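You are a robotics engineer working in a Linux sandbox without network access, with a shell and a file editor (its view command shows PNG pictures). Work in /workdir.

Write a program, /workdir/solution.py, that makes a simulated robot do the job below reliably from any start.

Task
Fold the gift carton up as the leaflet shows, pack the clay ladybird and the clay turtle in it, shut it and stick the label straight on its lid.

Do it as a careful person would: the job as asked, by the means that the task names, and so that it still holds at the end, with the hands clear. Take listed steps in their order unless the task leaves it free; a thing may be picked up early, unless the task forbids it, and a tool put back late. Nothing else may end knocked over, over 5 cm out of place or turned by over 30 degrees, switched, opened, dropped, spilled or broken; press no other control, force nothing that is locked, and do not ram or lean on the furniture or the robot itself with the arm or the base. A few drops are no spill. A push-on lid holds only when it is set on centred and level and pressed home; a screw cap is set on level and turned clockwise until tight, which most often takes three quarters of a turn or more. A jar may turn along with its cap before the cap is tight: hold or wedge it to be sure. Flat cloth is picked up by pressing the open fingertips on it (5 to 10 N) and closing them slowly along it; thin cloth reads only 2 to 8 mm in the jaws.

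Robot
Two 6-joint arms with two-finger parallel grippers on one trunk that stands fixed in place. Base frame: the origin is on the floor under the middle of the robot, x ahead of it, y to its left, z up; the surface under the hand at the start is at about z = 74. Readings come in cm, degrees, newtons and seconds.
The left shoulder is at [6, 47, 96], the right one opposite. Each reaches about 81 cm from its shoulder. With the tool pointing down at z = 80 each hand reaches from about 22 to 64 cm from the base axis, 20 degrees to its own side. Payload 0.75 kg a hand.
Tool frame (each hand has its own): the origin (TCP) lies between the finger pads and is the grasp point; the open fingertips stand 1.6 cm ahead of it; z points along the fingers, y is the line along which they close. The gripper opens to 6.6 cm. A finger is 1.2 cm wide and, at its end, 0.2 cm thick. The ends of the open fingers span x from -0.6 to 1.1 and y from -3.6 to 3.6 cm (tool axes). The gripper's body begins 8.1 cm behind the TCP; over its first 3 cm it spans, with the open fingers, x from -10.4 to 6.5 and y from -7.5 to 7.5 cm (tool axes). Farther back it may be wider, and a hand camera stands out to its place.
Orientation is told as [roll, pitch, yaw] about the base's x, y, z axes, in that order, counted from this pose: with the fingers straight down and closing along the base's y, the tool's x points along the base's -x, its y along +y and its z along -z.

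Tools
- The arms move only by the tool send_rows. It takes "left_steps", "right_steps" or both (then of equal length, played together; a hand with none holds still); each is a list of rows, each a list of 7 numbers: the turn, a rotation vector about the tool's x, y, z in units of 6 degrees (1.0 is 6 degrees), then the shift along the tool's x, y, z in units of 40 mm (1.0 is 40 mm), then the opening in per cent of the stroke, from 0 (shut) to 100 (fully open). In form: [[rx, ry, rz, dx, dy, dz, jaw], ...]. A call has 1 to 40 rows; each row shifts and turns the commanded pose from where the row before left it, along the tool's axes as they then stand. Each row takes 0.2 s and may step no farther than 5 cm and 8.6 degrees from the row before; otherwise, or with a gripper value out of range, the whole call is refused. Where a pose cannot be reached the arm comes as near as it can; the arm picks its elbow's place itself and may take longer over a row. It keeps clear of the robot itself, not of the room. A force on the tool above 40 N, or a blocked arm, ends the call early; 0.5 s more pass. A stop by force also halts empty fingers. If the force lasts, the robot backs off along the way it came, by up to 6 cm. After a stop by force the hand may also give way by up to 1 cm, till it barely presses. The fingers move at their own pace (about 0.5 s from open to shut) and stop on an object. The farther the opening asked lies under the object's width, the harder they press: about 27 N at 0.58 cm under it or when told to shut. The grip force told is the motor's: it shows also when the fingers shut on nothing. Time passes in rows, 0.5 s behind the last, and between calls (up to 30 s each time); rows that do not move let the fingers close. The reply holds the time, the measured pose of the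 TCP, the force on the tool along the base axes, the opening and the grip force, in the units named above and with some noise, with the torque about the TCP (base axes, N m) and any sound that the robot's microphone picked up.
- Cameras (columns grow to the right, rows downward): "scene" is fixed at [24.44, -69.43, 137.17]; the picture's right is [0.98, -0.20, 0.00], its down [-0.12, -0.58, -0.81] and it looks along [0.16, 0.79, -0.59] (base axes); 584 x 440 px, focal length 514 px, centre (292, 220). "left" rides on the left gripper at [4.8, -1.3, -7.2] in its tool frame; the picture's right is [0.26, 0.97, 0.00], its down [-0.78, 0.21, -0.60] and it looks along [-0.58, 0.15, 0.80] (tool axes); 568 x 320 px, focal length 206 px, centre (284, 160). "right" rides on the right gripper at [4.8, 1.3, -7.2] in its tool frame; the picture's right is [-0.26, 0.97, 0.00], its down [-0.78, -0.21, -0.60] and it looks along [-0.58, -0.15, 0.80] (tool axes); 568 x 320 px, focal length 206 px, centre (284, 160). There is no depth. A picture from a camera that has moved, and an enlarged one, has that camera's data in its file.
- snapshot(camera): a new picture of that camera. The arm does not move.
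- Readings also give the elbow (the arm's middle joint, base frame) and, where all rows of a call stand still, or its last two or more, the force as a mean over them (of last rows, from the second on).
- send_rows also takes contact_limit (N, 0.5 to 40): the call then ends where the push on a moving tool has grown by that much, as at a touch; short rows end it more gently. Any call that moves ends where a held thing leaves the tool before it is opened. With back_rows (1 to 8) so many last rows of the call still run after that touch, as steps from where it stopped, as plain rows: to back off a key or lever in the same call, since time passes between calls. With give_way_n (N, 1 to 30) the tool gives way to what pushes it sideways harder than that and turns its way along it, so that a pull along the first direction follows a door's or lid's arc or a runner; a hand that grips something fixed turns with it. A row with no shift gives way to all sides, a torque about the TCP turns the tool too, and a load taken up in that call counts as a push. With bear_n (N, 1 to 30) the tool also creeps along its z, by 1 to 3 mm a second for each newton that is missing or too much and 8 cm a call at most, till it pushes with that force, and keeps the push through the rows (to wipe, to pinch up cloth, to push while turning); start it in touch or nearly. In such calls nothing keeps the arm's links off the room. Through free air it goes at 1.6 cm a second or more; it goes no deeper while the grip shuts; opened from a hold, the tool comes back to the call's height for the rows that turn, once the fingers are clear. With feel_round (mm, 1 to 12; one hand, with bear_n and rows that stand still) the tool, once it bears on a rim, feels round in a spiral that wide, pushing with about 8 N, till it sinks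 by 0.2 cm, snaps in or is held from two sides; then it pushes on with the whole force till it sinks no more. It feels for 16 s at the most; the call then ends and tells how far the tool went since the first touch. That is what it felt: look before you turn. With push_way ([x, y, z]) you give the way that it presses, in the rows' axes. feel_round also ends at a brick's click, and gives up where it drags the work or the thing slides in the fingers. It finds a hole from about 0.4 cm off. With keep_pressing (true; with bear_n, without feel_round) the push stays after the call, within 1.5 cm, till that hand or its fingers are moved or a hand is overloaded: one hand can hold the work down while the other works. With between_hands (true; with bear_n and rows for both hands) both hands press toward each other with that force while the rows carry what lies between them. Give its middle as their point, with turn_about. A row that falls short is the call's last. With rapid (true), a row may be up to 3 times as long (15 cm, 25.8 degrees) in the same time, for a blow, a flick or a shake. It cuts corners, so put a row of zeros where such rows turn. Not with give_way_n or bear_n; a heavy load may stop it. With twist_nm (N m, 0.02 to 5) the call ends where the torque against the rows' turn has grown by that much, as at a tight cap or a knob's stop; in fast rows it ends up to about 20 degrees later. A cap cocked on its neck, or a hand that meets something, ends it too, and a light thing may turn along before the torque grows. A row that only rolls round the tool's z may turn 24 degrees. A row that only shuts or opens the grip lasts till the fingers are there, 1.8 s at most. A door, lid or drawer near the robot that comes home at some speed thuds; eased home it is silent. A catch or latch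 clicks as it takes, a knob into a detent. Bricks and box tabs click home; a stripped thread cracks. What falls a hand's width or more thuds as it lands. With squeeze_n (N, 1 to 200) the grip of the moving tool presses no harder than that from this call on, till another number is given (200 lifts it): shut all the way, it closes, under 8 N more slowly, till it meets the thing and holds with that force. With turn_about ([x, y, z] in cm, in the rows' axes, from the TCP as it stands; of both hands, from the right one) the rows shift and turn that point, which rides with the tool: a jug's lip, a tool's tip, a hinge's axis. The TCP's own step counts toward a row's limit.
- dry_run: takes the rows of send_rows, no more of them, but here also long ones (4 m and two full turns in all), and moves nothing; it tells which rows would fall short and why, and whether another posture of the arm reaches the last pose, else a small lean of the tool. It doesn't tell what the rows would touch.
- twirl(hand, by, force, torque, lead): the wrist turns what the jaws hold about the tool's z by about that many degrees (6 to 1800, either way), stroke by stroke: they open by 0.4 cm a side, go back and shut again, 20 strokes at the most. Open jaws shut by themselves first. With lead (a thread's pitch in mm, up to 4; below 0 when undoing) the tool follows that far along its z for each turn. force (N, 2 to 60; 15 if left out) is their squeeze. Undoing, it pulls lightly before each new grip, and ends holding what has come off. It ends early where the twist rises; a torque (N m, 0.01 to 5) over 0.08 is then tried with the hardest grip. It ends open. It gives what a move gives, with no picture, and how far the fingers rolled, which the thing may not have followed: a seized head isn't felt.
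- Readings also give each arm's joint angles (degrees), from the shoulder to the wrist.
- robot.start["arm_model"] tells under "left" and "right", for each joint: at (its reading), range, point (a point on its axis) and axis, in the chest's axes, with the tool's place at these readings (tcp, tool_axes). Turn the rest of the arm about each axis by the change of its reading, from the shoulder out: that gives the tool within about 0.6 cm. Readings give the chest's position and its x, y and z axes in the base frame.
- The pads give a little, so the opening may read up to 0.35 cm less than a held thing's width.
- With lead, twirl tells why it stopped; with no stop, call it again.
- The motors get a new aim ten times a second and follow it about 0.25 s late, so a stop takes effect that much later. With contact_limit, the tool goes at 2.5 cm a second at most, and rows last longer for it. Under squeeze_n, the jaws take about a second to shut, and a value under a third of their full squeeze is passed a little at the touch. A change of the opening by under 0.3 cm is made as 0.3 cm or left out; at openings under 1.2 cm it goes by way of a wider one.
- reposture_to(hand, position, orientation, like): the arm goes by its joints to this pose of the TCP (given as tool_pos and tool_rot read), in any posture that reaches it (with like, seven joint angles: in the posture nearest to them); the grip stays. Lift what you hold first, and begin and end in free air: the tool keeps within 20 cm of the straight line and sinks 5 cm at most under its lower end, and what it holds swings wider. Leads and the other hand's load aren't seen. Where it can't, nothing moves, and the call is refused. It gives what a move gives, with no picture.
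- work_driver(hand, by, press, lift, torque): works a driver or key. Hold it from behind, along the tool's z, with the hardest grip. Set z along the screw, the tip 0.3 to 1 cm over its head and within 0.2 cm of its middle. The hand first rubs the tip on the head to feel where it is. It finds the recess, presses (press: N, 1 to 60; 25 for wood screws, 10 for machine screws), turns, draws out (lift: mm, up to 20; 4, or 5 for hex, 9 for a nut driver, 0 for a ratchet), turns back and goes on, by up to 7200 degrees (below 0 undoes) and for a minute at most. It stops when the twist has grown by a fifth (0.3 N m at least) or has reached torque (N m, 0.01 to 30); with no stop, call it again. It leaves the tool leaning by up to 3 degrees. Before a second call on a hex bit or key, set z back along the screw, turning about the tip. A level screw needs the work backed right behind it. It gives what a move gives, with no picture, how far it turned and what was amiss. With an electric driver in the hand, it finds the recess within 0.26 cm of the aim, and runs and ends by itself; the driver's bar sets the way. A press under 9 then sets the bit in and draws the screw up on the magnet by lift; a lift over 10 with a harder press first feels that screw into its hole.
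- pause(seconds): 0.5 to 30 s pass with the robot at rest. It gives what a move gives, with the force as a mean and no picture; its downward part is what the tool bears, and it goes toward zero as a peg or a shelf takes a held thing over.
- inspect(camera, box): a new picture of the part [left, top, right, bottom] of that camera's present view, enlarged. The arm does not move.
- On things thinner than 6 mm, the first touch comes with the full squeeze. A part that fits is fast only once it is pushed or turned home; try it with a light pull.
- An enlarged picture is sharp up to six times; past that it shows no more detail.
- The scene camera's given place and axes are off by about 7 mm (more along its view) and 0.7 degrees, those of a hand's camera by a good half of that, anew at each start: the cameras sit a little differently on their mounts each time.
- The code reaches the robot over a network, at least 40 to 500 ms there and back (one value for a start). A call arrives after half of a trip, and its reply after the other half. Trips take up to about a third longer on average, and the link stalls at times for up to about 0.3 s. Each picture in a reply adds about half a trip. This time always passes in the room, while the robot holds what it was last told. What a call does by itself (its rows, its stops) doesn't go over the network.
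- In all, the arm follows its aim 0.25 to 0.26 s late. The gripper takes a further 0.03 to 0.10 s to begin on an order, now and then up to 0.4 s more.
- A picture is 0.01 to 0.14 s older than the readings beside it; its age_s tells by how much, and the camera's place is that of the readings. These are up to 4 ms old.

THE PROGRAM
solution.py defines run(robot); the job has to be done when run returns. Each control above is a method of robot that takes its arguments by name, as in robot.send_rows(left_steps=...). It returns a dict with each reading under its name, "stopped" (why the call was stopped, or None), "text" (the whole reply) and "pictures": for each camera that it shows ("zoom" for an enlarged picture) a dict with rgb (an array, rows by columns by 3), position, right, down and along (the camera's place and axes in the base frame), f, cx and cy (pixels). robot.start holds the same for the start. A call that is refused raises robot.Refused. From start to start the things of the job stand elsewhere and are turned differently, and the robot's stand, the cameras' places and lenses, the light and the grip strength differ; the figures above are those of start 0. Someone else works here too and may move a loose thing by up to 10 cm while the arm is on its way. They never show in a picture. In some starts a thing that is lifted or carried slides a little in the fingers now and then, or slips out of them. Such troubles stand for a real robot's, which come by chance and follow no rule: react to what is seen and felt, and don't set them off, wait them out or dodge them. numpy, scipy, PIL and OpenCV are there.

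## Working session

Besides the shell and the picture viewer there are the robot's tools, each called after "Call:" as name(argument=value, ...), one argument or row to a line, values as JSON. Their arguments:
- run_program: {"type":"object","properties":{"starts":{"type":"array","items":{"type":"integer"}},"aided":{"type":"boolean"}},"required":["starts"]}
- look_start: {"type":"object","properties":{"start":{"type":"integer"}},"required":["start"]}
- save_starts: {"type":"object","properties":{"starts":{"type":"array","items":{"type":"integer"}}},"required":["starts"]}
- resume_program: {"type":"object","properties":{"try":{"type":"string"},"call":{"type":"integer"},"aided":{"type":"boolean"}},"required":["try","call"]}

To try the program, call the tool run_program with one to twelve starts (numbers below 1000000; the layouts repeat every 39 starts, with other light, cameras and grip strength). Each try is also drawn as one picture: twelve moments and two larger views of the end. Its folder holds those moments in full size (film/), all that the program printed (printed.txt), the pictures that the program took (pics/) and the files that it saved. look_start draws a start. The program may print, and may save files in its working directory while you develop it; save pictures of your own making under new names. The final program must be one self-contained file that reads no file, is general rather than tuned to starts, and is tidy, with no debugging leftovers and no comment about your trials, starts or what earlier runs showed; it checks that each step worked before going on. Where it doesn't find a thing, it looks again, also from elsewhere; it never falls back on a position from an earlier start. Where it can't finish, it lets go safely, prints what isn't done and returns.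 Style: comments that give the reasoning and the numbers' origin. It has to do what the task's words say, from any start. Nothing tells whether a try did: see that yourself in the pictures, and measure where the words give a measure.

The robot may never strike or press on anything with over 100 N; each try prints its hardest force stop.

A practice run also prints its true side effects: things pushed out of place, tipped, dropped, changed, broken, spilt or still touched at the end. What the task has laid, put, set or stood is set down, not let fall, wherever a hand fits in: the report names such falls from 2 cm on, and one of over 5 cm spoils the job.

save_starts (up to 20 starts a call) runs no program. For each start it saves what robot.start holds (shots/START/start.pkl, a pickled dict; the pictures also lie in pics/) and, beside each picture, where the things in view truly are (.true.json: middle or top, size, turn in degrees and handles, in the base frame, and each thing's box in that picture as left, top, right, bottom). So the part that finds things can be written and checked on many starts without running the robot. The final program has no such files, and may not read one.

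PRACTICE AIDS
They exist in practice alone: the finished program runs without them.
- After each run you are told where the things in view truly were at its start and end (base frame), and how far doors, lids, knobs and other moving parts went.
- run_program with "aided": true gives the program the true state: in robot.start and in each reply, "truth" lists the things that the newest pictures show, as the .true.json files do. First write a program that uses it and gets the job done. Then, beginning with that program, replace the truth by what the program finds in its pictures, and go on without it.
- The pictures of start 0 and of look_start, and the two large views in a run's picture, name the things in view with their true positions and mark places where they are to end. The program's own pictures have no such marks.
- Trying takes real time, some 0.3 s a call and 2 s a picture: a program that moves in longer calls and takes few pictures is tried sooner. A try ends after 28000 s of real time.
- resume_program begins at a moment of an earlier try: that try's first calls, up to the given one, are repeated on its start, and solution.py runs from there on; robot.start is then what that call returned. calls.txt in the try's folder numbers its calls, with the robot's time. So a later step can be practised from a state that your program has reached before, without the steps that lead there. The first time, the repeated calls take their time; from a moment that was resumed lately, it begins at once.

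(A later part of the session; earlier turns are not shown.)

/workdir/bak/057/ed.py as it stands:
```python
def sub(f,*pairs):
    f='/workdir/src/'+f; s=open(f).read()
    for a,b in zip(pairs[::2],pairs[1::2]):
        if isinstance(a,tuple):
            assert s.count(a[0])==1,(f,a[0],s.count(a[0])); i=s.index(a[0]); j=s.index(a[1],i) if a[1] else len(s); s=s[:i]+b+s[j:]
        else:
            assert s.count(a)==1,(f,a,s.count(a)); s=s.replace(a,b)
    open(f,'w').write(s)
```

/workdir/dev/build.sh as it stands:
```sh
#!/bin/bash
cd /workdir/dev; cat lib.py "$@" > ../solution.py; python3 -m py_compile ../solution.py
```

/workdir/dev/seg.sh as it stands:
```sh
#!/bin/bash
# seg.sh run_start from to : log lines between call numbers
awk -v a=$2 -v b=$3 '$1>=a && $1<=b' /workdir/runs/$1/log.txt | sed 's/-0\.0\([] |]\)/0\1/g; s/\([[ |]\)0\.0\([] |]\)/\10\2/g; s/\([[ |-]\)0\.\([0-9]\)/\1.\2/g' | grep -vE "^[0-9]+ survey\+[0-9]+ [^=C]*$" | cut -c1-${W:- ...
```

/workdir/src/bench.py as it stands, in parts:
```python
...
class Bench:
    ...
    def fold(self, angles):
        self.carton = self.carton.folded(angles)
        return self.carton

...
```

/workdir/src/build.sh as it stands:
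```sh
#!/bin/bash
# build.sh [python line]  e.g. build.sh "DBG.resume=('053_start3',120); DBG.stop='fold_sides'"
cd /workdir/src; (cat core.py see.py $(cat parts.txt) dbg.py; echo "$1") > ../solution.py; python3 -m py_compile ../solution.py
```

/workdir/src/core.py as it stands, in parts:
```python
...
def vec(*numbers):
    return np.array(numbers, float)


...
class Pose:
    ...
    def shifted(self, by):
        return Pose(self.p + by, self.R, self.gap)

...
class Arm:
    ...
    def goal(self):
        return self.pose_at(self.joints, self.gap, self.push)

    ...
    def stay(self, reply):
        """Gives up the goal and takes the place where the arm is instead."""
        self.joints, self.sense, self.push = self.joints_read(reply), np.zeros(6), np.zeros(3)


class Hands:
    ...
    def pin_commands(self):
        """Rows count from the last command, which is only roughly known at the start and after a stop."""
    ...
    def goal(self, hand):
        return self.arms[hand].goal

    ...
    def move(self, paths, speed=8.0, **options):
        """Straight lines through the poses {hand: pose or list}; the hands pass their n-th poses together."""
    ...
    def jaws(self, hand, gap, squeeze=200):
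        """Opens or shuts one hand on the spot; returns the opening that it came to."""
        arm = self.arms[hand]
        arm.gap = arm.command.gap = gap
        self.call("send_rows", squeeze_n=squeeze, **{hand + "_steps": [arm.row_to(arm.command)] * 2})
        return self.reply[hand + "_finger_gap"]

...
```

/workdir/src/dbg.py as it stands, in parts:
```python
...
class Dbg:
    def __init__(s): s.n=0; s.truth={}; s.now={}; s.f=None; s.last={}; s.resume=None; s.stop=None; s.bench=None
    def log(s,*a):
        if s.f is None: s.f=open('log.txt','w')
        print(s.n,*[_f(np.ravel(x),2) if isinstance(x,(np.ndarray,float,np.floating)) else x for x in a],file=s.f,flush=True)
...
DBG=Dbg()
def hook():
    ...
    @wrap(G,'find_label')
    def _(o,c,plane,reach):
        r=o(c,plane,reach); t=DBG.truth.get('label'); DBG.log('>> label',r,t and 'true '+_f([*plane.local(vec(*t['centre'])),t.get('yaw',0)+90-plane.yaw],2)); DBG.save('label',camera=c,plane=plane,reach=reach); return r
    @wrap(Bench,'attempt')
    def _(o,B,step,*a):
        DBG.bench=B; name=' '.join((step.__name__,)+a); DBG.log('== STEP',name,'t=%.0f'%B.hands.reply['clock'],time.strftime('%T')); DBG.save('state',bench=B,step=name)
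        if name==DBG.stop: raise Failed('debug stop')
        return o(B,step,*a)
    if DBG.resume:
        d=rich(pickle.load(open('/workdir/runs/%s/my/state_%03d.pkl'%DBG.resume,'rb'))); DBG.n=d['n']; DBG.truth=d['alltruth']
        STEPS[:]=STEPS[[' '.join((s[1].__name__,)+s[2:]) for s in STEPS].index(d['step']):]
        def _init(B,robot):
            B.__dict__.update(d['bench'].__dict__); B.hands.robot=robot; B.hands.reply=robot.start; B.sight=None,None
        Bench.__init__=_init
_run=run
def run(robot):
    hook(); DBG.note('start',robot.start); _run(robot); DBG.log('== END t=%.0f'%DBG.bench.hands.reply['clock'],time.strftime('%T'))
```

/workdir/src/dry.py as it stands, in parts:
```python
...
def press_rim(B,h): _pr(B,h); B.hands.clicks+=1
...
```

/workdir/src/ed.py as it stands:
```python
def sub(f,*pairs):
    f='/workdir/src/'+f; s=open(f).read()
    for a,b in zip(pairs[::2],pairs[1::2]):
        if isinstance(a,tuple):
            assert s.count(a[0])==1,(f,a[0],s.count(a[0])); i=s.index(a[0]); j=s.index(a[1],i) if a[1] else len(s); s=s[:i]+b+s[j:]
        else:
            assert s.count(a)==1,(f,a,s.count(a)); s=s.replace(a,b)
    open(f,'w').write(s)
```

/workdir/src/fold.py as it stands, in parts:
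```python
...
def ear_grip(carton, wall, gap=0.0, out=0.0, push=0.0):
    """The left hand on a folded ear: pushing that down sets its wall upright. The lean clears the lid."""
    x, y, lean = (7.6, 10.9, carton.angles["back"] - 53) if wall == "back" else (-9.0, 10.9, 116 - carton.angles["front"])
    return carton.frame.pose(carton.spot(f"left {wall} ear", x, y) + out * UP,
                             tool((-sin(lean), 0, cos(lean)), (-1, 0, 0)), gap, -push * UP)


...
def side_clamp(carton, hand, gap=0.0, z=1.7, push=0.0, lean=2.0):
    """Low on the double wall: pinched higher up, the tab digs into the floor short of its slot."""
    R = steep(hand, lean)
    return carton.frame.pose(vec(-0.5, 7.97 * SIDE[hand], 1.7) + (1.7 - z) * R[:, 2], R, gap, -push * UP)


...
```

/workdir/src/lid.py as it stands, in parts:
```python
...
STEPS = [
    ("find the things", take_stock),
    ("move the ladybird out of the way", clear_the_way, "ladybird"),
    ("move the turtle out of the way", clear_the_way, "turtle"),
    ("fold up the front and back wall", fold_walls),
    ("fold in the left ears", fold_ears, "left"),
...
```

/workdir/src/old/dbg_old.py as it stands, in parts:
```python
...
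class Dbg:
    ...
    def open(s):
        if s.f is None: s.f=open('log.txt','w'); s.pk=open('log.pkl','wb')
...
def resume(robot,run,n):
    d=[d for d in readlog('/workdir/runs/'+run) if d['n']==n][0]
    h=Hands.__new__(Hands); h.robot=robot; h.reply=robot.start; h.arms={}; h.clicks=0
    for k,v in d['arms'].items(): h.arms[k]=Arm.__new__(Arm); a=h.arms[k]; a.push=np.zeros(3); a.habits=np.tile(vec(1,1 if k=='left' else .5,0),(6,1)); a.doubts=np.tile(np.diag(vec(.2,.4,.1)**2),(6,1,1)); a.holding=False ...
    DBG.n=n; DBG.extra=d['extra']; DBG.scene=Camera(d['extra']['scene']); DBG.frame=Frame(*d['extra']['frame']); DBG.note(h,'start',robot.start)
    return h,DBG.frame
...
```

```bash
cd /workdir; dev/seg.sh 057_start18 138 226
```

```text
138 raise_flap+4 r[-2.1 -7.3 11.5|.1 -.3 -.1|g3.96] lbe=96 riw=5 row=78 rwt=6 C[34.7 2.3 75.1 -3.0 2.0]
139 raise_flap+5 r[-2.4 -18.6 13.4|0 .1 0|g3.96] lid=-1 riw=1 rwt=1
140 roll_side+18 r[-.7 -20.2 10.2|.1 .1 0|g0.00] 
142 roll_side+19 r[-.6 -6.3 6.1|0 .1 .3|g6.34] bw=87 riw=12 row=90 rwt=71 C[34.3 2.5 74.7 -5.0 0]
143 roll_side+21 r[-.7 -7.3 1.6|-.2 .5 .3|g1.51] lbe=94 rbe=89 rfe=90 riw=104 C[34.3 2.0 74.8 -2.0 0]
144 roll_side+22 r[-.5 -7.5 1.6|0 .3 .3|g0.90] riw=111 rwt=69
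145 pinch_right_side+21 r[-.9 -7.8 1.5|-.4 .2 -.2|g0.83]  C[34.1 1.7 74.7 -2.0 0]
146 pinch_right_side+22 l[2.2 8.2 8.1|-.1 -.1 0|g2.99] lbe=85 C[34.2 1.6 75.0 -2.0 1.0]
147 pinch_right_side+24 l[-3.1 7.6 9.8|-.1 0 .0|g2.99] fw=78
148 pinch_right_side+24 l[-3.2 7.7 4.8|-.2 .1 .1|g2.99] 
149 pinch_right_side+24 l[-3.2 8.0 4.6|-.1 .4 -.2|g0.18] lfe=89 C[34.2 1.4 74.8 -2.0 1.0]
150 pinch_right_side+25 r[-.5 -8.2 1.6|0 -.2 -.1|g0.83] 
151 pinch_right_side+26 r[-.5 -8.1 1.6|0 -.2 -.1|g0.86] 
152 pinch_right_side+28 l[-2.3 8.0 3.7|-.4 .4 -.5|g0.18] fw=91 lfe=87 C[34.4 1.3 74.8 0 .0]
153 pinch_right_side+29 r[-.4 -8.2 1.6|.1 -.2 -.1|g0.83] 
154 pinch_right_side+30 r[-.5 -8.2 1.6|0 -.3 -.1|g0.83] l[-1.9 7.6 10.1|0 0 -.1|g3.02] 
155 close_left_side+5 l[-2.6 22.0 8.8|-.1 .2 .1|g3.92] 
156 close_left_side+6 r[-.6 -8.2 6.0|-.1 -.3 -.2|g0.83] l[-2.7 21.8 3.8|-.2 0 -.1|g3.92] low=-2 C[34.1 1.3 79.6 1.0 3.0]
157 close_left_side+7 l[-2.7 17.8 3.8|-.1 0 -.1|g3.92]  C[34.2 1.1 79.6 1.0 3.0]
158 close_left_side+8 r[-.7 -8.2 1.5|-.2 -.2 -.2|g0.83] l[-2.7 17.5 4.1|-.2 .1 -.2|g3.92] liw=4 low=8 lwt=4 riw=109 rwt=71 C[34.1 1.3 75.1 -1.0 2.0]
159 raise_flap+4 l[-2.4 7.1 11.5|-.1 .1 -.1|g3.92] lfe=89 low=84 lwt=6
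160 raise_flap+5 l[-2.6 18.6 13.2|-.2 -.1 -.2|g3.92] liw=1 lwt=1
161 roll_side+18 l[-1.0 20.3 10.1|-.2 -.1 -.1|g0.00] 
163 roll_side+19 l[-.8 6.3 5.8|-.1 -.1 .1|g6.34] lbe=91 lfe=91 liw=11 low=90 lwt=78 riw=110 rwt=70 C[34.1 1.4 74.9 -1.0 1.0]
164 !! stopped in row 12 (left hand): the held thing left the tool; the commanded pose is now the measured one
167 roll_side+21 l[-.4 7.6 1.7|.1 -.2 .4|g1.40] liw=101 lwt=73 C[34.1 1.3 74.7 -1.0 0]
168 roll_side+22 l[-.4 7.8 1.6|.1 0 .4|g0.86] liw=109 lwt=71
169 latch_side+3 l[-.5 7.8 1.6|0 -.1 .1|g0.83] liw=106 lwt=74
170 latch_side+4 l[-.5 7.8 1.6|0 -.1 .1|g0.94] 
171 !! heard: click
171 latch_side+5 l[-.3 7.8 .7|0 -.1 .1|g0.94] liw=100 lwt=80
172 latch_side+6 l[-.2 7.9 .6|0 0 0|g2.05]  C[34.1 1.4 74.9 -1.0 1.0]
173 latch_side+7 l[-2.1 8.3 8.1|-.1 .1 -.3|g2.05] riw=108 rwt=72
174 press_rim+5 l[-1.6 7.7 8.4|-.1 -.1 -.1|g0.00] 
175 press_rim+5 l[-1.6 7.8 8.4|-.1 0 -.1|g0.00] 
176 press_rim+5 l[-1.5 7.8 8.5|0 0 0|g0.00] 
177 press_rim+6 l[-1.5 8.0 8.8|0 .2 -.2|g0.00] liw=90 lwt=89
178 latch_side+3 r[-.6 -7.9 1.5|-.2 0 .0|g0.83] riw=107 rwt=73 C[34.1 1.6 75.0 0 2.0]
179 latch_side+4 r[-.5 -7.8 1.6|0 .2 0|g0.90] 
180 latch_side+5 r[-.2 -7.6 .9|.1 .3 .3|g0.94]  C[34.4 1.9 74.7 0 .0]
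181 latch_side+6 r[-.1 -7.6 .9|.1 .3 .3|g1.84] rwt=65 C[34.4 1.4 74.7 0 .0]
182 latch_side+7 r[-2.0 -8.3 8.3|0 -.1 -.1|g1.94]  C[32.7 .2 80.0 -1.0 16.0]
183 press_rim+5 r[-2.8 -7.5 8.1|-1.3 .3 -.4|g1.40] liw=86 lwt=94 riw=114 C[32.8 1.8 81.2 -9.0 8.0]
184 press_rim+5 r[-2.8 -7.5 8.1|-1.3 .3 -.4|g1.40] rwt=63
185 press_rim+5 r[-2.6 -7.6 8.1|-1.1 .3 -.4|g1.44] 
186 press_rim+5 r[-2.4 -7.6 8.2|-.9 .2 -.3|g1.48] riw=115 rwt=61 C[33.0 1.6 81.3 -8.0 8.0]
187 press_rim+6 r[-.2 -8.3 9.4|1.3 -.5 .4|g0.79] riw=117 C[37.9 .8 84.1 -26.0 10.0]
188 press_rim+5 r[-.3 -8.6 8.5|1.2 -.9 0|g0.79]  C[37.9 .5 83.3 -27.0 10.0]
189 press_rim+5 r[-.5 -8.1 8.8|1.0 -.3 .3|g0.79]  C[37.4 1.1 83.6 -25.0 10.0]
190 press_rim+5 r[-.7 -8.0 8.8|.8 -.3 .3|g0.79] 
191 press_rim+5 r[-.8 -8.1 8.7|.7 -.3 .2|g0.79]  C[37.2 1.1 83.4 -25.0 10.0]
192 press_rim+6 r[-.9 -8.1 9.2|.6 -.3 .2|g0.79]  C[37.1 1.1 83.7 -26.0 9.0]
192 ## Upset fold_sides+23 the right side's tab did not click home
193 let_go+9 l[-3.1 13.1 23.7|-.1 0 -.1|g0.00] rwt=63 C[37.0 1.3 84.1 -25.0 9.0]
194 let_go+9 r[-2.1 -13.4 24.2|.8 -.4 .4|g6.59] riw=70 row=52 rwt=39 C[36.7 1.0 74.7 -21.0 0]
197 >> fit .1s 36.7 .8 -21.5 moved 1.2 -.5 -20.8 err -.03 -.21 -.50 mis .024 ro 52/52
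198 drag+9 l[-2.1 0 9.0|-.1 .1 0|g6.59] 
199 drag+10 l[-3.3 -.9 8.4|-.2 .2 -.5|g6.59] bw=89 fw=88 C[34.7 1.4 74.7 -14.0 0]
200 survey+4 l[-.1 18.5 21.4|-.1 .1 -.3|g6.59] r[.1 -18.5 21.8|.1 -.1 .1|g6.59] row=48
202 >> fit .1s 34.6 1.0 -14.2 moved -.9 .1 -14.2 err -.08 -.41 -.25 mis .044 ro 51/48
203 fold_sides+12 l[-2.7 8.4 10.8|-.1 .1 0|g3.17] 
204 fold_sides+13 l[-2.0 8.1 8.0|0 -.1 -.1|g3.17] 
205 fold_sides+13 l[-.5 8.0 1.6|0 .0 -.1|g3.17] 
206 fold_sides+13 l[-.3 8.1 1.6|.2 0 -.1|g0.83]  C[34.8 1.2 74.8 -14.0 1.0]
207 fold_sides+14 l[-.3 8.1 1.5|.3 .1 -.2|g0.83] 
208 roll_side+18 r[-1.1 -11.1 12.5|-.3 .1 0|g6.59] 
209 roll_side+19 r[-.9 -5.8 5.8|-.1 -.1 -.2|g6.59] rbe=93 rfe=94 row=85
210 roll_side+21 r[-.3 -7.6 1.3|.3 .1 0|g1.55] rbe=90 rfe=90 riw=110 row=90 rwt=64 C[35.0 1.3 74.9 -13.0 1.0]
211 roll_side+22 r[-.3 -7.8 1.2|.2 0 0|g0.90] riw=112 rwt=68
212 latch_side+3 r[-.4 -7.8 1.4|.1 .1 -.1|g0.86] 
213 latch_side+4 r[-.4 -7.8 1.4|.1 .1 -.1|g0.94] 
214 latch_side+5 r[-.1 -7.8 .8|.1 .1 .2|g0.97]  C[34.9 1.3 74.7 -13.0 0]
215 latch_side+6 r[0 -7.7 .7|.3 .2 0|g2.05] riw=108 rwt=65
216 latch_side+7 r[-2.0 -8.0 8.6|.1 .2 .2|g2.05] riw=70 row=52 rwt=39 C[34.8 1.2 75.1 -14.0 2.0]
217 press_rim+5 r[-1.2 -7.8 8.6|.3 -.1 .1|g0.00] 
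218 press_rim+5 r[-1.6 -7.9 8.4|-.1 -.1 -.1|g0.00] 
219 press_rim+5 r[-1.3 -7.8 8.5|.2 0 0|g0.00] 
220 press_rim+5 r[-1.6 -7.7 8.5|-.1 .1 0|g0.00] 
221 press_rim+6 r[-1.6 -7.6 8.9|-.1 .2 -.1|g0.00] row=50 C[34.8 1.2 74.9 -13.0 1.0]
222 press_rim+5 r[-1.6 -7.6 8.5|0 .2 0|g0.00] 
223 press_rim+5 r[-1.3 -7.7 8.5|.2 0 .0|g0.00] 
224 press_rim+5 r[-1.6 -7.6 8.5|0 .2 0|g0.00] 
225 press_rim+5 r[-1.3 -7.8 8.5|.2 -.1 0|g0.00] 
226 press_rim+6 r[-1.3 -7.8 9.0|.2 -.1 0|g0.00] rbe=88 rfe=88
226 ## Upset fold_sides+23 the right side's tab did not click home
```

```bash
cd /workdir; dev/seg.sh 057_start3 145 198 | grep -v "press_rim+5"
```

```text
145 roll_side+19 r[-.6 -6.3 5.9|0 .1 .2|g6.33] riw=11 row=89 rwt=76 C[34.7 2.8 74.7 -2.0 0]
146 roll_side+21 r[-.7 -7.2 1.9|-.1 .6 .6|g1.18] rbe=90 rfe=90 riw=112 rwt=65
147 roll_side+22 r[-.6 -7.4 1.9|-.1 .4 .6|g0.93] riw=119 rwt=60 C[34.7 2.5 74.7 -1.0 0]
148 pinch_right_side+21 r[-.7 -7.5 1.9|-.2 .5 .2|g0.85] 
149 pinch_right_side+22 l[2.1 8.3 8.1|-.2 0 -.1|g3.03] lid=-6 C[34.7 2.4 74.9 -2.0 1.0]
150 pinch_right_side+24 l[-3.3 7.6 9.8|0 0 -.1|g3.03] 
151 pinch_right_side+24 l[-3.2 7.4 4.9|0 -.2 0|g3.03] 
152 pinch_right_side+24 l[-3.1 7.9 4.6|.1 .3 -.3|g0.22] lfe=92 C[34.7 2.0 74.8 0 .0]
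153 pinch_right_side+25 r[-.5 -8.0 1.9|0 0 .2|g0.81] 
154 pinch_right_side+26 r[-.3 -8.0 1.9|.2 -.1 .2|g0.89] lfe=90 rwt=59
155 pinch_right_side+28 l[-2.5 7.6 4.3|-.6 0 .1|g0.22] fw=76 C[35.3 1.6 74.7 -1.0 0]
156 pinch_right_side+29 r[.1 -8.4 1.9|.6 -.4 .2|g0.81] 
157 pinch_right_side+30 r[.1 -8.4 1.8|.6 -.4 .1|g0.81] l[-2.0 7.7 10.2|0 .1 0|g2.96] 
158 close_left_side+5 l[-2.6 21.7 8.9|0 -.1 .1|g3.85]  C[35.3 1.7 74.9 -1.0 1.0]
159 close_left_side+6 r[-.6 -8.1 6.1|-.1 -.1 -.1|g0.81] l[-2.6 21.9 3.8|0 .1 -.1|g3.85] low=-2 C[34.5 2.0 79.4 1.0 3.0]
160 close_left_side+7 l[-2.5 18.0 3.8|0 .2 -.2|g4.11]  C[34.6 1.8 79.4 1.0 3.0]
161 close_left_side+8 r[-.6 -8.0 1.8|-.1 -.1 .1|g0.81] l[-2.5 17.5 4.0|0 .2 -.2|g4.11] liw=3 low=8 lwt=4 rwt=61 C[34.6 2.0 75.0 0 2.0]
162 raise_flap+4 l[-2.2 7.2 11.4|0 .2 -.3|g4.11] liw=5 low=84 lwt=6
163 raise_flap+5 l[-2.3 18.7 13.2|0 .0 -.2|g4.11] fw=78 liw=1 lwt=1
165 roll_side+18 l[-.8 20.5 10.0|0 .2 -.2|g0.00] 
167 roll_side+19 l[-.7 6.3 6.0|0 -.1 .2|g6.29] lbe=96 liw=21 low=90 lwt=68 C[34.7 2.2 74.8 0 .0]
168 !! stopped in row 12 (left hand): the held thing left the tool; the commanded pose is now the measured one
171 roll_side+21 l[-.2 7.9 1.7|.3 .1 .5|g1.52] lbe=89 liw=105 riw=117
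172 roll_side+22 l[-.2 8.1 1.7|.3 .3 .4|g0.89] liw=111
173 latch_side+3 l[-.2 8.1 1.6|.2 .2 .1|g0.85] lwt=70 rwt=62
174 latch_side+4 l[-.2 8.1 1.6|.2 .1 .1|g0.93] 
175 latch_side+5 l[0 8.1 1.0|.2 .1 .3|g1.04] lwt=66
176 latch_side+6 l[-.1 7.9 .8|.2 -.1 .2|g2.04] liw=108 lwt=63
177 latch_side+7 l[-2.2 8.3 8.2|-.2 .1 -.2|g2.00] lfe=88 liw=66 low=52 lwt=40 riw=116 rwt=64 C[34.6 2.2 75.1 0 2.0]
180 press_rim+6 l[-1.5 7.9 8.7|0 .1 -.3|g0.00] lfe=90 low=48 C[34.6 2.2 74.8 0 1.0]
182 press_rim+6 l[-1.4 8.0 8.8|.1 .2 -.2|g0.00] lfe=92 riw=114 rwt=66
183 roll_side+18 l[-.9 11.2 12.4|-.1 0 -.2|g6.59] fw=80
184 roll_side+19 l[-.8 6.0 5.9|.1 .4 -.1|g6.59] lfe=101 low=86 riw=112 rwt=68 C[34.6 2.3 75.0 0 2.0]
185 roll_side+21 l[-.2 8.0 1.2|.3 .2 0|g1.33] lfe=89 liw=109 low=90 lwt=66 C[34.7 2.2 74.8 -1.0 0]
186 roll_side+22 l[-.3 8.1 1.2|.2 .3 -.1|g0.89] liw=112 lwt=68
187 latch_side+3 l[-.4 8.1 1.4|0 .2 -.1|g0.85] liw=110 lwt=70
188 latch_side+4 l[-.4 8.1 1.4|0 .1 -.1|g0.93] 
189 latch_side+5 l[-.1 8.1 .8|.2 .1 .2|g1.00] 
190 latch_side+6 l[-.1 7.9 .8|.2 0 .2|g2.00] liw=106 lwt=66
191 latch_side+7 l[-2.2 8.3 8.3|-.1 0 -.2|g2.00] liw=66 low=52 lwt=40 C[34.6 2.2 75.0 0 2.0]
194 press_rim+6 l[-1.4 7.9 9.0|.1 .1 0|g0.00] low=49
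198 press_rim+6 l[-1.7 7.8 8.8|-.2 0 -.2|g0.00] 
198 ## Upset close_left_side+17 the left side's tab did not click home
```

```bash
cd /workdir; dev/seg.sh 057_start9 150 207 | grep -vE "press_rim|raise_flap|close_left"; echo;  dev/seg.sh 057_start27 164 208 | grep -E "="
```

```text
151 >> fit .2s 35.8 7.9 -.1 moved .2 -.1 .3 err .28 .42 .88 mis .011 front 74/74 back 76/74 lo -2/0 ro -1/1
152 pinch_right_side+4 l[2.7 7.6 10.3|0 0 -.2|g6.60] 
154 pinch_right_side+6 l[2.7 7.7 8.6|-.1 .1 .1|g2.99] 
155 pinch_right_side+6 l[2.7 7.6 3.6|-.1 0 .2|g2.99] 
156 pinch_right_side+6 l[2.8 7.6 3.6|0 0 .1|g0.18] lbe=91 C[35.5 7.2 74.7 -2.0 0]
157 pinch_right_side+13 r[-2.4 -21.3 7.6|.1 0 -.2|g3.96] 
158 pinch_right_side+14 l[4.1 8.2 4.2|0 0 .2|g0.18] r[-2.5 -21.4 2.2|.1 -.2 0|g3.96] bw=72 lbe=89 C[35.9 7.7 76.4 0 20.0]
159 pinch_right_side+15 r[-2.7 -17.9 2.2|-.1 -.1 0|g3.96] 
160 pinch_right_side+16 l[2.1 8.3 3.1|-.3 .1 -.1|g0.20] r[-2.7 -17.7 3.1|-.2 -.1 -.3|g3.96] bw=85 low=2 riw=2 row=5 rwt=3 C[35.9 7.7 75.0 1.0 2.0]
163 roll_side+18 r[-.8 -20.4 10.3|0 -.1 0|g0.00] rwt=1 C[35.0 8.3 75.0 -4.0 1.0]
165 roll_side+19 r[-.6 -6.2 6.0|.1 .2 .2|g6.27] riw=11 row=89 rwt=76 C[34.8 8.5 74.7 -5.0 0]
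166 roll_side+21 r[-.8 -7.0 1.9|-.3 .8 .7|g1.61] rbe=89 rfe=89 riw=107 rwt=64 C[34.7 8.2 74.7 -4.0 0]
167 roll_side+22 r[-.6 -7.3 1.9|-.1 .5 .6|g0.92] riw=118 rwt=61
168 pinch_right_side+21 r[-.6 -7.5 1.9|-.1 .5 .2|g0.86]  C[34.8 8.0 74.7 -3.0 0]
169 pinch_right_side+22 l[2.1 8.3 8.1|-.2 0 0|g3.01] lbe=91 riw=120 rwt=59 C[34.8 7.9 75.0 -3.0 2.0]
170 pinch_right_side+24 l[-3.2 7.6 10.0|.1 0 .1|g3.01] bw=88
171 pinch_right_side+24 l[-3.3 7.8 4.9|0 .2 0|g3.01] 
172 pinch_right_side+24 l[-3.3 8.2 4.7|0 .6 -.2|g0.20] lfe=90 C[34.8 7.7 75.0 -2.0 2.0]
173 pinch_right_side+25 r[-.4 -7.8 1.9|.1 .2 .2|g0.81] 
174 pinch_right_side+26 r[-.3 -7.9 1.9|.2 .1 .2|g0.88] 
175 pinch_right_side+28 l[-2.1 8.0 4.1|-.2 .4 -.1|g0.20] lfe=86 C[35.8 7.2 74.7 -4.0 0]
176 pinch_right_side+29 r[.4 -8.3 1.9|.9 -.3 .2|g0.84] fw=75
177 pinch_right_side+30 r[.3 -8.3 1.9|.8 -.3 .2|g0.81] l[-1.9 7.8 10.1|.1 .2 -.1|g2.97] lfe=88 C[35.8 7.2 74.9 -4.0 1.0]
185 roll_side+18 l[-.8 20.4 10.2|0 .1 -.1|g0.00]  C[34.8 7.8 75.1 -2.0 3.0]
187 roll_side+19 l[-.6 6.3 6.0|0 -.1 .2|g6.38] lbe=94 lfe=90 liw=23 low=89 lwt=68 C[34.8 7.9 74.9 -2.0 1.0]
188 !! stopped in row 12 (left hand): the held thing left the tool; the commanded pose is now the measured one
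191 roll_side+21 l[-.1 8.1 1.6|.5 .3 .4|g1.36] lbe=89 liw=106 riw=118 rwt=61
192 roll_side+22 l[-.1 8.2 1.6|.4 .4 .3|g0.88] liw=110 lwt=70 C[34.8 7.8 74.7 -2.0 0]
193 latch_side+3 l[-.2 8.2 1.6|.3 .3 .1|g0.84] 
194 latch_side+4 l[-.2 8.2 1.6|.3 .2 .1|g0.95] 
195 latch_side+5 l[0 8.1 .9|.3 .2 .3|g0.99] liw=114 lwt=65
196 latch_side+6 l[-.1 7.9 .8|.1 0 .2|g2.00] liw=110 lwt=61 riw=117 rwt=63 C[34.8 7.7 74.9 -2.0 1.0]
197 latch_side+7 l[-2.0 8.1 8.4|.1 -.1 0|g1.98] lfe=88 liw=66 low=52 lwt=39 C[34.7 7.8 75.2 -2.0 3.0]
204 roll_side+18 l[-.7 11.0 12.5|.1 -.1 0|g6.60] riw=113 rwt=67
205 !! left hand out of reach, approached as far as the arm can: row 9 (row 9: joint 6 at its end (1 is at the shoulder); short by .4 cm and 8.0 degrees)
207 ## Upset roll_side+19 out of reach
207 roll_side+19 l[-1.1 11.2 5.5|0 0 0|g6.60] liw=71 lwt=42

167 roll_side+19 r[-.5 -6.2 6.5|.1 .2 .7|g6.36] riw=67 rlw=-3 row=88 rwt=23
168 roll_side+21 r[-.8 -7.1 2.0|-.3 .7 .8|g1.82] rbe=91 rfe=90 riw=130 row=90 rwt=35
169 roll_side+22 r[-.7 -7.5 2.0|-.2 .3 .7|g1.12] riw=125 rwt=50
170 pinch_right_side+21 r[-.8 -7.6 1.9|-.3 .4 .2|g0.84] riw=122 rwt=58
171 pinch_right_side+22 l[2.1 8.2 7.9|-.2 -.1 -.3|g3.02] lid=-5 riw=119 rwt=60 C[35.3 14.2 75.0 0 2.0]
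172 pinch_right_side+24 l[-2.6 7.6 9.5|0 0 -.1|g3.02] rlw=-2
174 pinch_right_side+24 l[-2.6 8.0 4.3|0 .4 -.3|g0.22] lfe=91
177 pinch_right_side+28 l[-2.2 8.0 3.8|-.3 .4 -.4|g0.22] lfe=90 C[35.8 13.9 74.8 0 .0]
179 pinch_right_side+30 r[-.2 -8.0 1.8|.3 0 .1|g0.84] l[-2.0 7.7 9.9|0 .1 -.3|g3.05] bw=91 lfe=93
182 close_left_side+7 l[-2.5 17.8 3.9|0 .1 0|g3.95] low=-2 C[35.5 13.8 79.4 1.0 3.0]
183 close_left_side+8 r[-.6 -7.9 1.8|-.1 .1 .1|g0.81] l[-2.6 17.5 4.1|-.1 .1 -.1|g3.95] liw=4 low=8 lwt=4 rwt=62 C[35.4 14.0 75.1 0 2.0]
184 raise_flap+4 l[-2.1 7.2 11.6|.1 .2 0|g3.95] liw=5 lwt=6 riw=117
185 raise_flap+5 l[-2.5 18.9 13.3|-.1 .2 -.1|g3.95] liw=1 lwt=1
189 roll_side+19 l[-.6 6.4 5.9|.1 0 .1|g6.33] lbe=94 liw=12 low=90 lwt=76 C[35.4 14.0 74.8 0 .0]
190 roll_side+21 l[-.2 7.8 1.7|.3 0 .5|g1.65] lbe=90 lfe=89 liw=93
191 roll_side+22 l[-.2 8.1 1.6|.4 .3 .4|g0.90] liw=109 lwt=71
192 latch_side+3 l[-.2 8.2 1.6|.3 .2 .1|g0.87] liw=105 lwt=75
194 latch_side+5 l[0 8.1 .7|.2 .2 .1|g0.95] liw=101 lwt=79
197 press_rim+5 l[-1.5 7.9 8.5|0 .1 0|g0.00] rwt=64
198 press_rim+6 l[-1.5 8.0 8.8|0 .2 -.2|g0.00] liw=89 lwt=90 riw=115
201 latch_side+5 r[-.3 -7.8 1.0|-.1 .2 .4|g0.95] riw=117 C[35.6 14.1 74.7 0 .0]
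202 latch_side+6 r[-.3 -7.7 .9|0 .3 .2|g1.99] riw=113 rwt=55 C[35.6 13.7 74.7 1.0 0]
203 latch_side+7 r[-2.0 -8.1 8.6|.1 .2 .2|g2.07] rbe=89 C[34.0 12.7 80.0 0 17.0]
204 press_rim+5 r[-2.9 -7.2 8.6|-1.4 .6 .1|g1.93] fw=88 riw=121 rwt=50 C[33.5 14.1 80.8 -6.0 13.0]
208 press_rim+6 r[.1 -8.5 9.0|1.6 -.8 0|g0.84] rwt=60 C[39.3 12.5 83.6 -27.0 10.0]
```

```bash
cd /workdir; for s in 057_start3 057_start9 057_start25 057_start27 057_start18 056_start3 056_start9 056_start4; do echo -n "$s: "; grep ">> fit" runs/$s/log.txt | grep -o "front [0-9/-]* back [0-9/-]*" | sed 's/front [0-9-]*\//f/; s/ back [0-9-]*\// b/' | uniq | head -8 | tr '\n' ';'; echo; done; dev/seg.sh 057_start9 84 150 | grep -E "fw=|bw=|STEP" | sed 's/\[[^]]*|[^]]*\]//g'; dev/seg.sh 057_start27 152 167
```

```text
057_start3: f0 b-0;f82 b77;f75 b72;f74 b73;f80 b90;f67 b47;
057_start9: f0 b-0;f81 b78;f76 b74;f74 b74;f80 b88;f76 b69;
057_start25: f0 b-0;f82 b78;f78 b74;f77 b73;
057_start27: f0 b-0;f82 b78;f76 b74;f83 b73;
057_start18: f0 b-0;f82 b78;f77 b73;f77 b72;
056_start3: f0 b-0;f81 b78;f78 b75;f76 b74;f79 b76;
056_start9: f0 b-0;f80 b77;f79 b73;f78 b72;f78 b75;f74 b71;f81 b90;
056_start4: f0 b-0;f0 b0;f81 b74;f78 b74;f80 b73;f83 b73;f81 b74;f81 b78;
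85 overfold_walls+19 l bw=35 C[38.3 7.0 87.3 -17.0 10.0]
86 both_to+6 l r bw=46 fw=136 lfe=-4 rbe=4 C[39.4 6.4 86.2 -6.0 8.0]
89 both_to+6 l r bw=137 fw=76 lfe=-2 llw=-4 lid=-3 rbe=-0 row=-4 C[41.3 6.9 85.9 -3.0 47.0]
91 both_to+6 l r bw=78 fw=82 lid=-1 rbe=4 row=2 C[35.5 7.0 75.1 1.0 2.0]
99 == STEP fold_ears left t=267 19:41:57
108 fold_ear+17 l fw=89 lfe=169
111 fold_ear+19 l fw=76 lfe=101
114 fold_ear+16 l bw=83 lbe=85
118 fold_ear+19 l bw=74 lbe=101 llw=0
120 == STEP fold_ears right t=339 19:43:37
133 fold_ear+16 r fw=80 rfe=93
134 fold_ear+17 r fw=87 rfe=169
137 fold_ear+19 r fw=74 rfe=101
140 fold_ear+16 r bw=81 rbe=90
142 crease_flat+2 r bw=85 lid=-2 rlw=-3
144 fold_ear+19 r bw=74 rbe=101 rlw=2
146 == STEP fold_sides t=420 19:45:08
152 >> fit .2s 35.1 13.7 -.4 moved -.2 -.1 -1.0 err -.29 -.24 -.35 mis .009 front 83/83 back 73/73 lo -2/0 ro -2/1
153 pinch_right_side+4 l[3.0 7.6 10.7|0 0 .1|g6.58] 
155 pinch_right_side+6 l[2.8 7.5 8.5|-.1 -.1 -.1|g3.02] 
156 pinch_right_side+6 l[2.9 7.5 3.5|0 -.1 -.1|g3.02] 
157 pinch_right_side+6 l[2.9 7.4 3.4|-.1 -.2 -.2|g0.20] lbe=91 C[35.3 13.4 74.8 -1.0 0]
158 pinch_right_side+13 r[-2.5 -21.3 7.5|0 -.1 -.2|g3.98] 
159 pinch_right_side+14 l[4.0 8.2 3.9|-.1 -.1 -.1|g0.20] r[-2.7 -21.4 2.2|-.1 -.2 0|g3.98] bw=70 C[35.6 14.0 76.2 0 16.0]
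160 pinch_right_side+15 r[-2.6 -17.9 2.3|0 -.1 0|g3.98] 
161 pinch_right_side+16 l[1.8 8.3 2.5|-.5 .1 -.6|g0.22] r[-2.6 -17.7 3.3|0 -.1 -.1|g3.98] bw=91 riw=3 row=6 rwt=3 C[35.6 14.2 75.0 1.0 1.0]
162 raise_flap+4 r[-2.0 -7.2 11.6|.2 -.2 0|g3.98] low=2 riw=6 rlw=-2 row=82 rwt=7 C[35.4 14.3 75.0 0 2.0]
163 raise_flap+5 r[-2.3 -18.8 13.4|0 -.1 0|g3.98] bw=93 lid=-9 riw=1
165 roll_side+18 r[-.7 -20.4 10.2|.1 -.1 0|g0.00]  C[35.3 14.3 74.8 0 .0]
167 roll_side+19 r[-.5 -6.2 6.5|.1 .2 .7|g6.36] riw=67 rlw=-3 row=88 rwt=23
```

```bash
cd /workdir/src; cat > /tmp/e.py <<'E'
from ed import sub
sub('dbg.py','s.stop=None; s.bench=None','s.stop=None; s.bench=None; s.exp=None',
'''    if DBG.resume:
''','''    if DBG.resume:
        if isinstance(DBG.resume[1],str):
            run=DBG.resume[0]+'_start'+re.search(r'start(\\d+)',os.getcwd())[1]
            DBG.resume=run,int(re.search(r'(\\d+) == STEP '+DBG.resume[1],open('/workdir/runs/%s/log.txt'%run).read())[1])
''',
'''B.sight=None,None
''','''B.sight=None,None
            if DBG.exp:
                STEPS[:]=[('exp',DBG.exp)]
                for h,a in B.hands.arms.items():
                    a.stay(robot.start); a.gap=0 if robot.start[h+'_finger_force']>2 else robot.start[h+'_finger_gap']
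                B.hands.pin_commands()
''')
E
PYTHONPATH=. python3 /tmp/e.py
cat > /tmp/x.py <<'E'
def twist(bench):
    hands, carton = bench.hands, bench.carton
    carton = bench.fold({"left back ear": 85, "back": 84})
    hands.move({"right": side_clamp(carton, "right", push=6, lean=5),"left":ear_grip(carton, "back")})
    hands.move({"left": [ear_grip(carton, "back", 3), ear_grip(carton, "back", 3, 6),ear_grip(carton, "back", 3, 7).shifted(vec(0,6,0))]})
    for k in range(3):
        for lean in (1,-3,-7,-11):
            hands.move({"right": side_clamp(carton, "right", push=8, lean=lean)},hold=1)
        if hands.clicks: break
        hands.move({"right": side_clamp(carton, "right", push=8, lean=-8)},hold=1)
        hands.jaws("right",0,squeeze=6)
        hands.move({"right": side_clamp(carton, "right", push=8, lean=5)},hold=1)
        hands.jaws("right",0)
    hands.move({"right": side_clamp(carton, "right", lean=-8)})
    hands.jaws("right", 2.5)
    hands.move({"right": [side_clamp(carton, "right", 2.5),side_clamp(carton, "right", 2.5, z=8.6)]})
    press_rim(bench,"right")
DBG.exp=twist; DBG.resume=('057','fold_sides')
E
./build.sh "$(cat /tmp/x.py)"
```

```text
(no output)
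```

Call:
resume_program(
  try="057_start18",
  call=144,
  aided=true,
)

```text
start 18: the program ran to its end; ended at 439 s after 36 calls; force stops 0; side effects: gift right side is still touched; gift right inner is still touched; gift left side is still touched; picture: runs/058_start18/film.png
truly, at the start (base frame, cm): gift carton middle [38.9, -0.4, 74.7], turned -90.0 degrees; clay ladybird middle [48.5, 20.2, 75.5], turned 30.0 degrees; gift carton inside top [39.3, -0.4, 74.9], turned -90.0 degrees; clay turtle middle [52.1, 38.0, 75.5], turned 23.0 degrees; label middle [49.6, -32.4, 82.1], turned -90.0 degrees; gift carton right front ear middle [31.3, -10.6, 74.7], turned to -0.0 degrees (shut 90.0, open 0.0); gift carton right wall top middle [39.0, -15.0, 74.7], turned to -0.0 degrees (shut 90.0, open 0.0); gift carton right outer wall middle [39.0, -11.7, 74.7], turned to 0.0 degrees (shut 90.0, open 0.0); gift carton right inner wall middle [39.0, -18.2, 74.7], turned to -0.0 degrees (shut 90.0, open 0.0); gift carton front wall middle [31.1, -0.4, 74.7], turned to 0.0 degrees (shut 90.0, open 0.0); gift carton right back ear middle [46.7, -10.5, 74.7], turned to 0.0 degrees (shut 90.0, open 0.0); gift carton left front ear middle [31.2, 9.7, 74.7], turned to -0.0 degrees (shut 90.0, open 0.0); gift carton back wall middle [46.8, -0.4, 74.7], turned to -0.0 degrees (shut 90.0, open 0.0); blue craft board middle [46.4, -0.4, 74.3], turned -90.0 degrees; gift carton left outer wall middle [38.9, 10.9, 74.7], turned to 0.0 degrees (shut 90.0, open 0.0); gift carton left wall top middle [38.9, 14.2, 74.7], turned to -0.0 degrees (shut 90.0, open 0.0)
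truly, at the end (base frame, cm): gift carton middle [36.4, 1.1, 82.3], turned -115.0 degrees; clay ladybird middle [48.5, 20.2, 75.5], turned 30.0 degrees; gift carton inside top [36.8, 0.9, 82.3], turned -115.0 degrees; clay turtle middle [52.0, 38.0, 75.5], turned 23.0 degrees; label middle [49.6, -32.4, 82.1], turned -90.0 degrees; gift carton right outer wall middle [33.9, -7.1, 84.3], turned to 90.3 degrees (shut 90.0, open 0.0); gift carton right inner wall middle [34.3, -6.7, 84.7], turned to 118.1 degrees (shut 90.0, open 0.0); gift carton right front ear middle [31.3, -5.7, 85.8], turned to 89.8 degrees (shut 90.0, open 0.0); gift carton right wall top middle [35.1, -7.6, 87.1], turned to 61.5 degrees (shut 90.0, open 0.0); gift carton left wall top middle [42.2, 14.5, 82.9], turned to -1.3 degrees (shut 90.0, open 0.0); gift carton left outer wall middle [41.0, 11.4, 83.0], turned to -7.6 degrees (shut 90.0, open 0.0); gift carton left front ear middle [37.8, 8.4, 87.2], turned to 100.3 degrees (shut 90.0, open 0.0); gift carton left inner wall middle [43.3, 17.4, 82.7], turned to -0.1 degrees (shut 90.0, open 0.0); gift carton front wall middle [32.8, 2.3, 87.1], turned to 79.1 degrees (shut 90.0, open 0.0); gift carton back wall middle [42.0, -1.5, 82.7], turned to 78.6 degrees (shut 90.0, open 0.0); gift carton right lid wing middle [42.0, -12.3, 88.1], turned to 1.0 degrees (shut 90.0, open 0.0)
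truly, parts that move: gift carton right front ear turns from 90 (shut) to 0 (open) degrees: -0 at the start, -1.3 to 172 on the way, 89.8 at the end; gift carton right wall top turns from 90 (shut) to 0 (open) degrees: -0 at the start, -0 to 71.1 on the way, 61.5 at the end; gift carton right outer wall turns from 90 (shut) to 0 (open) degrees: 0 at the start, -4.4 to 90.6 on the way, 90.3 at the end; gift carton right inner wall turns from 90 (shut) to 0 (open) degrees: -0 at the start, -0 to 118.1 on the way, 118.1 at the end; gift carton front wall turns from 90 (shut) to 0 (open) degrees: 0 at the start, 0 to 138.7 on the way, 79.1 at the end; gift carton right back ear turns from 90 (shut) to 0 (open) degrees: 0 at the start, -0.7 to 172 on the way, 89.8 at the end; gift carton left front ear turns from 90 (shut) to 0 (open) degrees: -0 at the start, -5.5 to 172 on the way, 100.3 at the end; gift carton back wall turns from 90 (shut) to 0 (open) degrees: -0 at the start, -0 to 135.9 on the way, 78.6 at the end
Done.
```

```bash
cd /workdir; dev/seg.sh $(ls runs | tail -1) 0 999
```

```text
125 == STEP twist t=395 20:11:28
126 twist+3 r[-.6 -8.0 1.6|-.1 0 -.1|g0.86] l[1.4 7.8 3.0|-.9 -.5 -.1|g0.18] bw=88 lbe=91 lfe=101 rbe=90 rfe=90 riw=112 row=90 rwt=68 C[34.6 1.5 74.9 -3.0 1.0]
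127 twist+4 l[2.1 14.4 10.1|-.2 .2 0|g2.99] fw=78 lbe=81 C[34.1 1.3 75.3 0 4.0]
128 twist+7 r[-.8 -8.3 1.5|-.3 -.3 -.2|g0.83]  C[34.2 1.2 74.8 -1.0 0]
129 twist+7 r[-.7 -8.3 1.5|-.2 -.3 -.2|g0.83] 
130 twist+7 r[-.8 -8.3 1.5|-.3 -.3 -.2|g0.90] 
131 twist+7 r[-1.1 -7.6 1.5|-.6 .4 -.2|g1.01]  C[34.2 2.0 74.8 -3.0 0]
132 twist+9 r[-1.1 -7.6 1.5|-.6 .3 -.2|g0.90] riw=114 rwt=66
133 twist+10 r[-1.1 -7.6 1.4|-.6 .3 -.3|g0.97] 
134 twist+11 r[-1.1 -8.0 1.4|-.6 0 -.3|g0.90]  C[33.8 1.6 75.2 -1.0 3.0]
135 twist+12 r[-1.1 -8.0 1.4|-.6 0 -.3|g0.83] 
136 twist+7 r[-1.1 -8.2 1.4|-.6 -.2 -.3|g0.79]  C[33.9 1.3 74.8 -1.0 0]
137 twist+7 r[-1.0 -8.2 1.3|-.5 -.2 -.4|g0.83] 
138 twist+7 r[-1.0 -8.1 1.3|-.5 -.1 -.4|g0.90] riw=112 rwt=68 C[34.0 1.5 74.7 -1.0 0]
139 twist+7 r[-1.1 -7.6 1.4|-.6 .4 -.3|g0.97]  C[34.1 2.0 74.8 -3.0 0]
140 twist+9 r[-1.2 -7.7 1.3|-.7 .3 -.4|g0.90] riw=114 rwt=66
141 twist+10 r[-1.2 -7.7 1.3|-.7 .3 -.4|g0.97]  C[33.9 1.9 74.7 -2.0 0]
142 twist+11 r[-1.2 -8.0 1.2|-.7 -.1 -.5|g0.90] bw=86 C[33.6 1.5 75.3 0 4.0]
143 twist+12 r[-1.2 -8.1 1.2|-.7 -.1 -.5|g0.83] 
144 twist+7 r[-1.1 -8.2 1.2|-.6 -.3 -.5|g0.79]  C[33.9 1.3 74.8 -1.0 0]
145 twist+7 r[-1.1 -8.2 1.2|-.6 -.3 -.5|g0.83] rwt=68
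146 twist+7 r[-1.0 -8.1 1.2|-.5 -.2 -.5|g0.90] riw=111
147 twist+7 r[-1.2 -7.6 1.4|-.7 .3 -.3|g0.97]  C[34.0 1.9 74.9 -3.0 1.0]
148 twist+9 r[-1.2 -7.7 1.2|-.7 .3 -.5|g0.90] 
149 twist+10 r[-1.3 -7.8 1.2|-.8 .2 -.5|g0.97]  C[33.9 1.8 74.7 -2.0 0]
150 twist+11 r[-1.2 -8.2 1.1|-.7 -.2 -.6|g0.90]  C[33.5 1.4 75.2 0 3.0]
151 twist+12 r[-1.2 -8.2 1.1|-.7 -.2 -.6|g0.79] 
152 twist+13 r[-.5 -7.9 1.9|0 .1 .2|g0.83]  C[34.4 1.6 75.2 0 3.0]
153 twist+14 r[-.4 -7.9 1.8|.1 .1 .1|g2.30] bw=79 fw=80 riw=104 rwt=62 C[34.4 1.1 74.8 0 .0]
154 twist+15 r[-2.1 -8.1 8.3|0 .1 -.1|g2.38] riw=102 C[32.3 .3 80.0 0 25.0]
155 press_rim+5 r[-1.7 -7.7 8.5|-.2 .1 0|g0.83] low=-13 riw=117 C[35.7 1.8 82.5 -22.0 25.0]
156 press_rim+5 r[-1.6 -7.6 8.6|-.1 .2 .1|g0.86] low=-12
157 press_rim+5 r[-1.6 -7.6 8.6|-.1 .2 .1|g0.86]  C[35.9 1.8 82.5 -22.0 25.0]
158 press_rim+5 r[-1.5 -7.7 8.5|0 .1 0|g0.86] 
159 press_rim+6 r[-1.4 -8.2 8.5|.1 -.4 -.5|g0.86] low=-8 C[36.4 1.1 82.3 -25.0 24.0]
159 == END t=439 20:12:38
```

```bash
cd /workdir/src; cat > /tmp/x.py <<'E'
def twist(bench):
    hands, carton = bench.hands, bench.carton
    hands.move({"right": side_clamp(carton, "right", push=6, lean=2),"left":hands.goal("left").shifted(vec(0,6,3))})
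    for k in range(3):
        for lean in (-1,-4,-7,-10):
            hands.move({"right": side_clamp(carton, "right", push=8, lean=lean)},hold=1)
        if hands.clicks: break
        hands.move({"right": side_clamp(carton, "right", push=4, lean=-6)},hold=1)
        hands.jaws("right",0,squeeze=10)
        hands.move({"right": side_clamp(carton, "right", push=22, lean=-6)},hold=3)
        if hands.clicks: break
        hands.move({"right": side_clamp(carton, "right", push=0, lean=-4)},hold=1)
        hands.jaws("right",0,squeeze=3)
        hands.move({"right": side_clamp(carton, "right", push=4, lean=1)},hold=1)
        hands.jaws("right",0)
    hands.move({"right": side_clamp(carton, "right", lean=-4)})
    hands.jaws("right", 2.5)
    hands.move({"right": [side_clamp(carton, "right", 2.5),side_clamp(carton, "right", 2.5, z=8.6)]})
    press_rim(bench,"right")
DBG.exp=twist; DBG.resume=('057','fold_sides')
E
./build.sh "$(cat /tmp/x.py)"
```

```text
(no output)
```

Call:
resume_program(
  try="057_start27",
  call=198,
  aided=true,
)

```text
start 27: the program ran to its end; ended at 560 s after 44 calls; force stops 0; side effects: gift right side is still touched; gift right inner is still touched; picture: runs/059_start27/film.png
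truly, at the start (base frame, cm): gift carton middle [29.0, 13.0, 74.7], turned -90.0 degrees; clay ladybird middle [48.0, 34.4, 75.5], turned -73.0 degrees; gift carton inside top [29.4, 13.0, 74.9], turned -90.0 degrees; clay turtle middle [33.6, 38.1, 75.5], turned -106.0 degrees; label middle [39.5, -19.0, 82.1], turned -90.0 degrees; gift carton right back ear middle [36.7, 2.9, 74.7], turned to 0.0 degrees (shut 90.0, open 0.0); gift carton right wall top middle [29.0, -1.6, 74.7], turned to -0.0 degrees (shut 90.0, open 0.0); gift carton right inner wall middle [29.0, -4.8, 74.7], turned to -0.0 degrees (shut 90.0, open 0.0); gift carton right outer wall middle [29.0, 1.7, 74.7], turned to 0.0 degrees (shut 90.0, open 0.0); gift carton right lid wing middle [44.5, 3.7, 74.7], turned to 0.0 degrees (shut 90.0, open 0.0); gift carton back wall middle [36.9, 13.0, 74.7], turned to -0.0 degrees (shut 90.0, open 0.0); gift carton right front ear middle [21.3, 2.9, 74.7], turned to -0.0 degrees (shut 90.0, open 0.0); blue craft board middle [36.5, 13.0, 74.3], turned -90.0 degrees; label feeder middle [44.1, -19.0, 78.3], turned -90.0 degrees; gift carton lid middle [44.5, 13.0, 74.7], turned to -0.0 degrees (shut 90.0, open 0.0); gift carton front wall middle [21.2, 13.0, 74.7], turned to 0.0 degrees (shut 90.0, open 0.0)
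truly, at the end (base frame, cm): gift carton middle [38.1, 13.3, 83.0], turned -113.0 degrees; clay ladybird middle [50.7, 41.7, 75.5], turned -72.0 degrees; gift carton inside top [38.4, 13.1, 83.1], turned -113.0 degrees; clay turtle middle [40.5, 49.6, 75.5], turned -104.0 degrees; label middle [39.5, -19.0, 82.1], turned -90.0 degrees; gift carton right outer wall middle [35.0, 5.2, 84.7], turned to 90.4 degrees (shut 90.0, open 0.0); gift carton right inner wall middle [35.2, 5.7, 85.2], turned to 119.3 degrees (shut 90.0, open 0.0); gift carton right wall top middle [35.2, 5.0, 87.8], turned to 60.3 degrees (shut 90.0, open 0.0); gift carton front wall middle [33.6, 14.6, 86.3], turned to 88.4 degrees (shut 90.0, open 0.0); gift carton left front ear middle [38.6, 21.2, 87.3], turned to 89.4 degrees (shut 90.0, open 0.0); gift carton back wall middle [42.7, 11.0, 85.4], turned to 90.7 degrees (shut 90.0, open 0.0); gift carton right lid wing middle [39.6, 1.0, 91.6], turned to -1.4 degrees (shut 90.0, open 0.0); gift carton left outer wall middle [41.4, 20.4, 87.1], turned to 89.5 degrees (shut 90.0, open 0.0); gift carton left inner wall middle [41.1, 19.7, 87.1], turned to 88.9 degrees (shut 90.0, open 0.0); gift carton left wall top middle [41.3, 19.6, 90.0], turned to 90.4 degrees (shut 90.0, open 0.0); blue craft board middle [36.4, 13.0, 74.3], turned -90.0 degrees
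truly, parts that move: gift carton right back ear turns from 90 (shut) to 0 (open) degrees: 0 at the start, 0 to 172 on the way, 89.9 at the end; gift carton right wall top turns from 90 (shut) to 0 (open) degrees: -0 at the start, -0 to 66.4 on the way, 60.3 at the end; gift carton right inner wall turns from 90 (shut) to 0 (open) degrees: -0 at the start, -0 to 130.1 on the way, 119.3 at the end; gift carton right outer wall turns from 90 (shut) to 0 (open) degrees: 0 at the start, -5 to 90.5 on the way, 90.4 at the end; gift carton right lid wing turns from 90 (shut) to 0 (open) degrees: 0 at the start, -4.2 to 2.3 on the way, -1.4 at the end; gift carton back wall turns from 90 (shut) to 0 (open) degrees: -0 at the start, -0 to 135.3 on the way, 90.7 at the end; gift carton right front ear turns from 90 (shut) to 0 (open) degrees: -0 at the start, -1.3 to 172 on the way, 89.9 at the end; gift carton lid turns from 90 (shut) to 0 (open) degrees: -0 at the start, -8.9 to -0 on the way, -5 at the end
Done.
```

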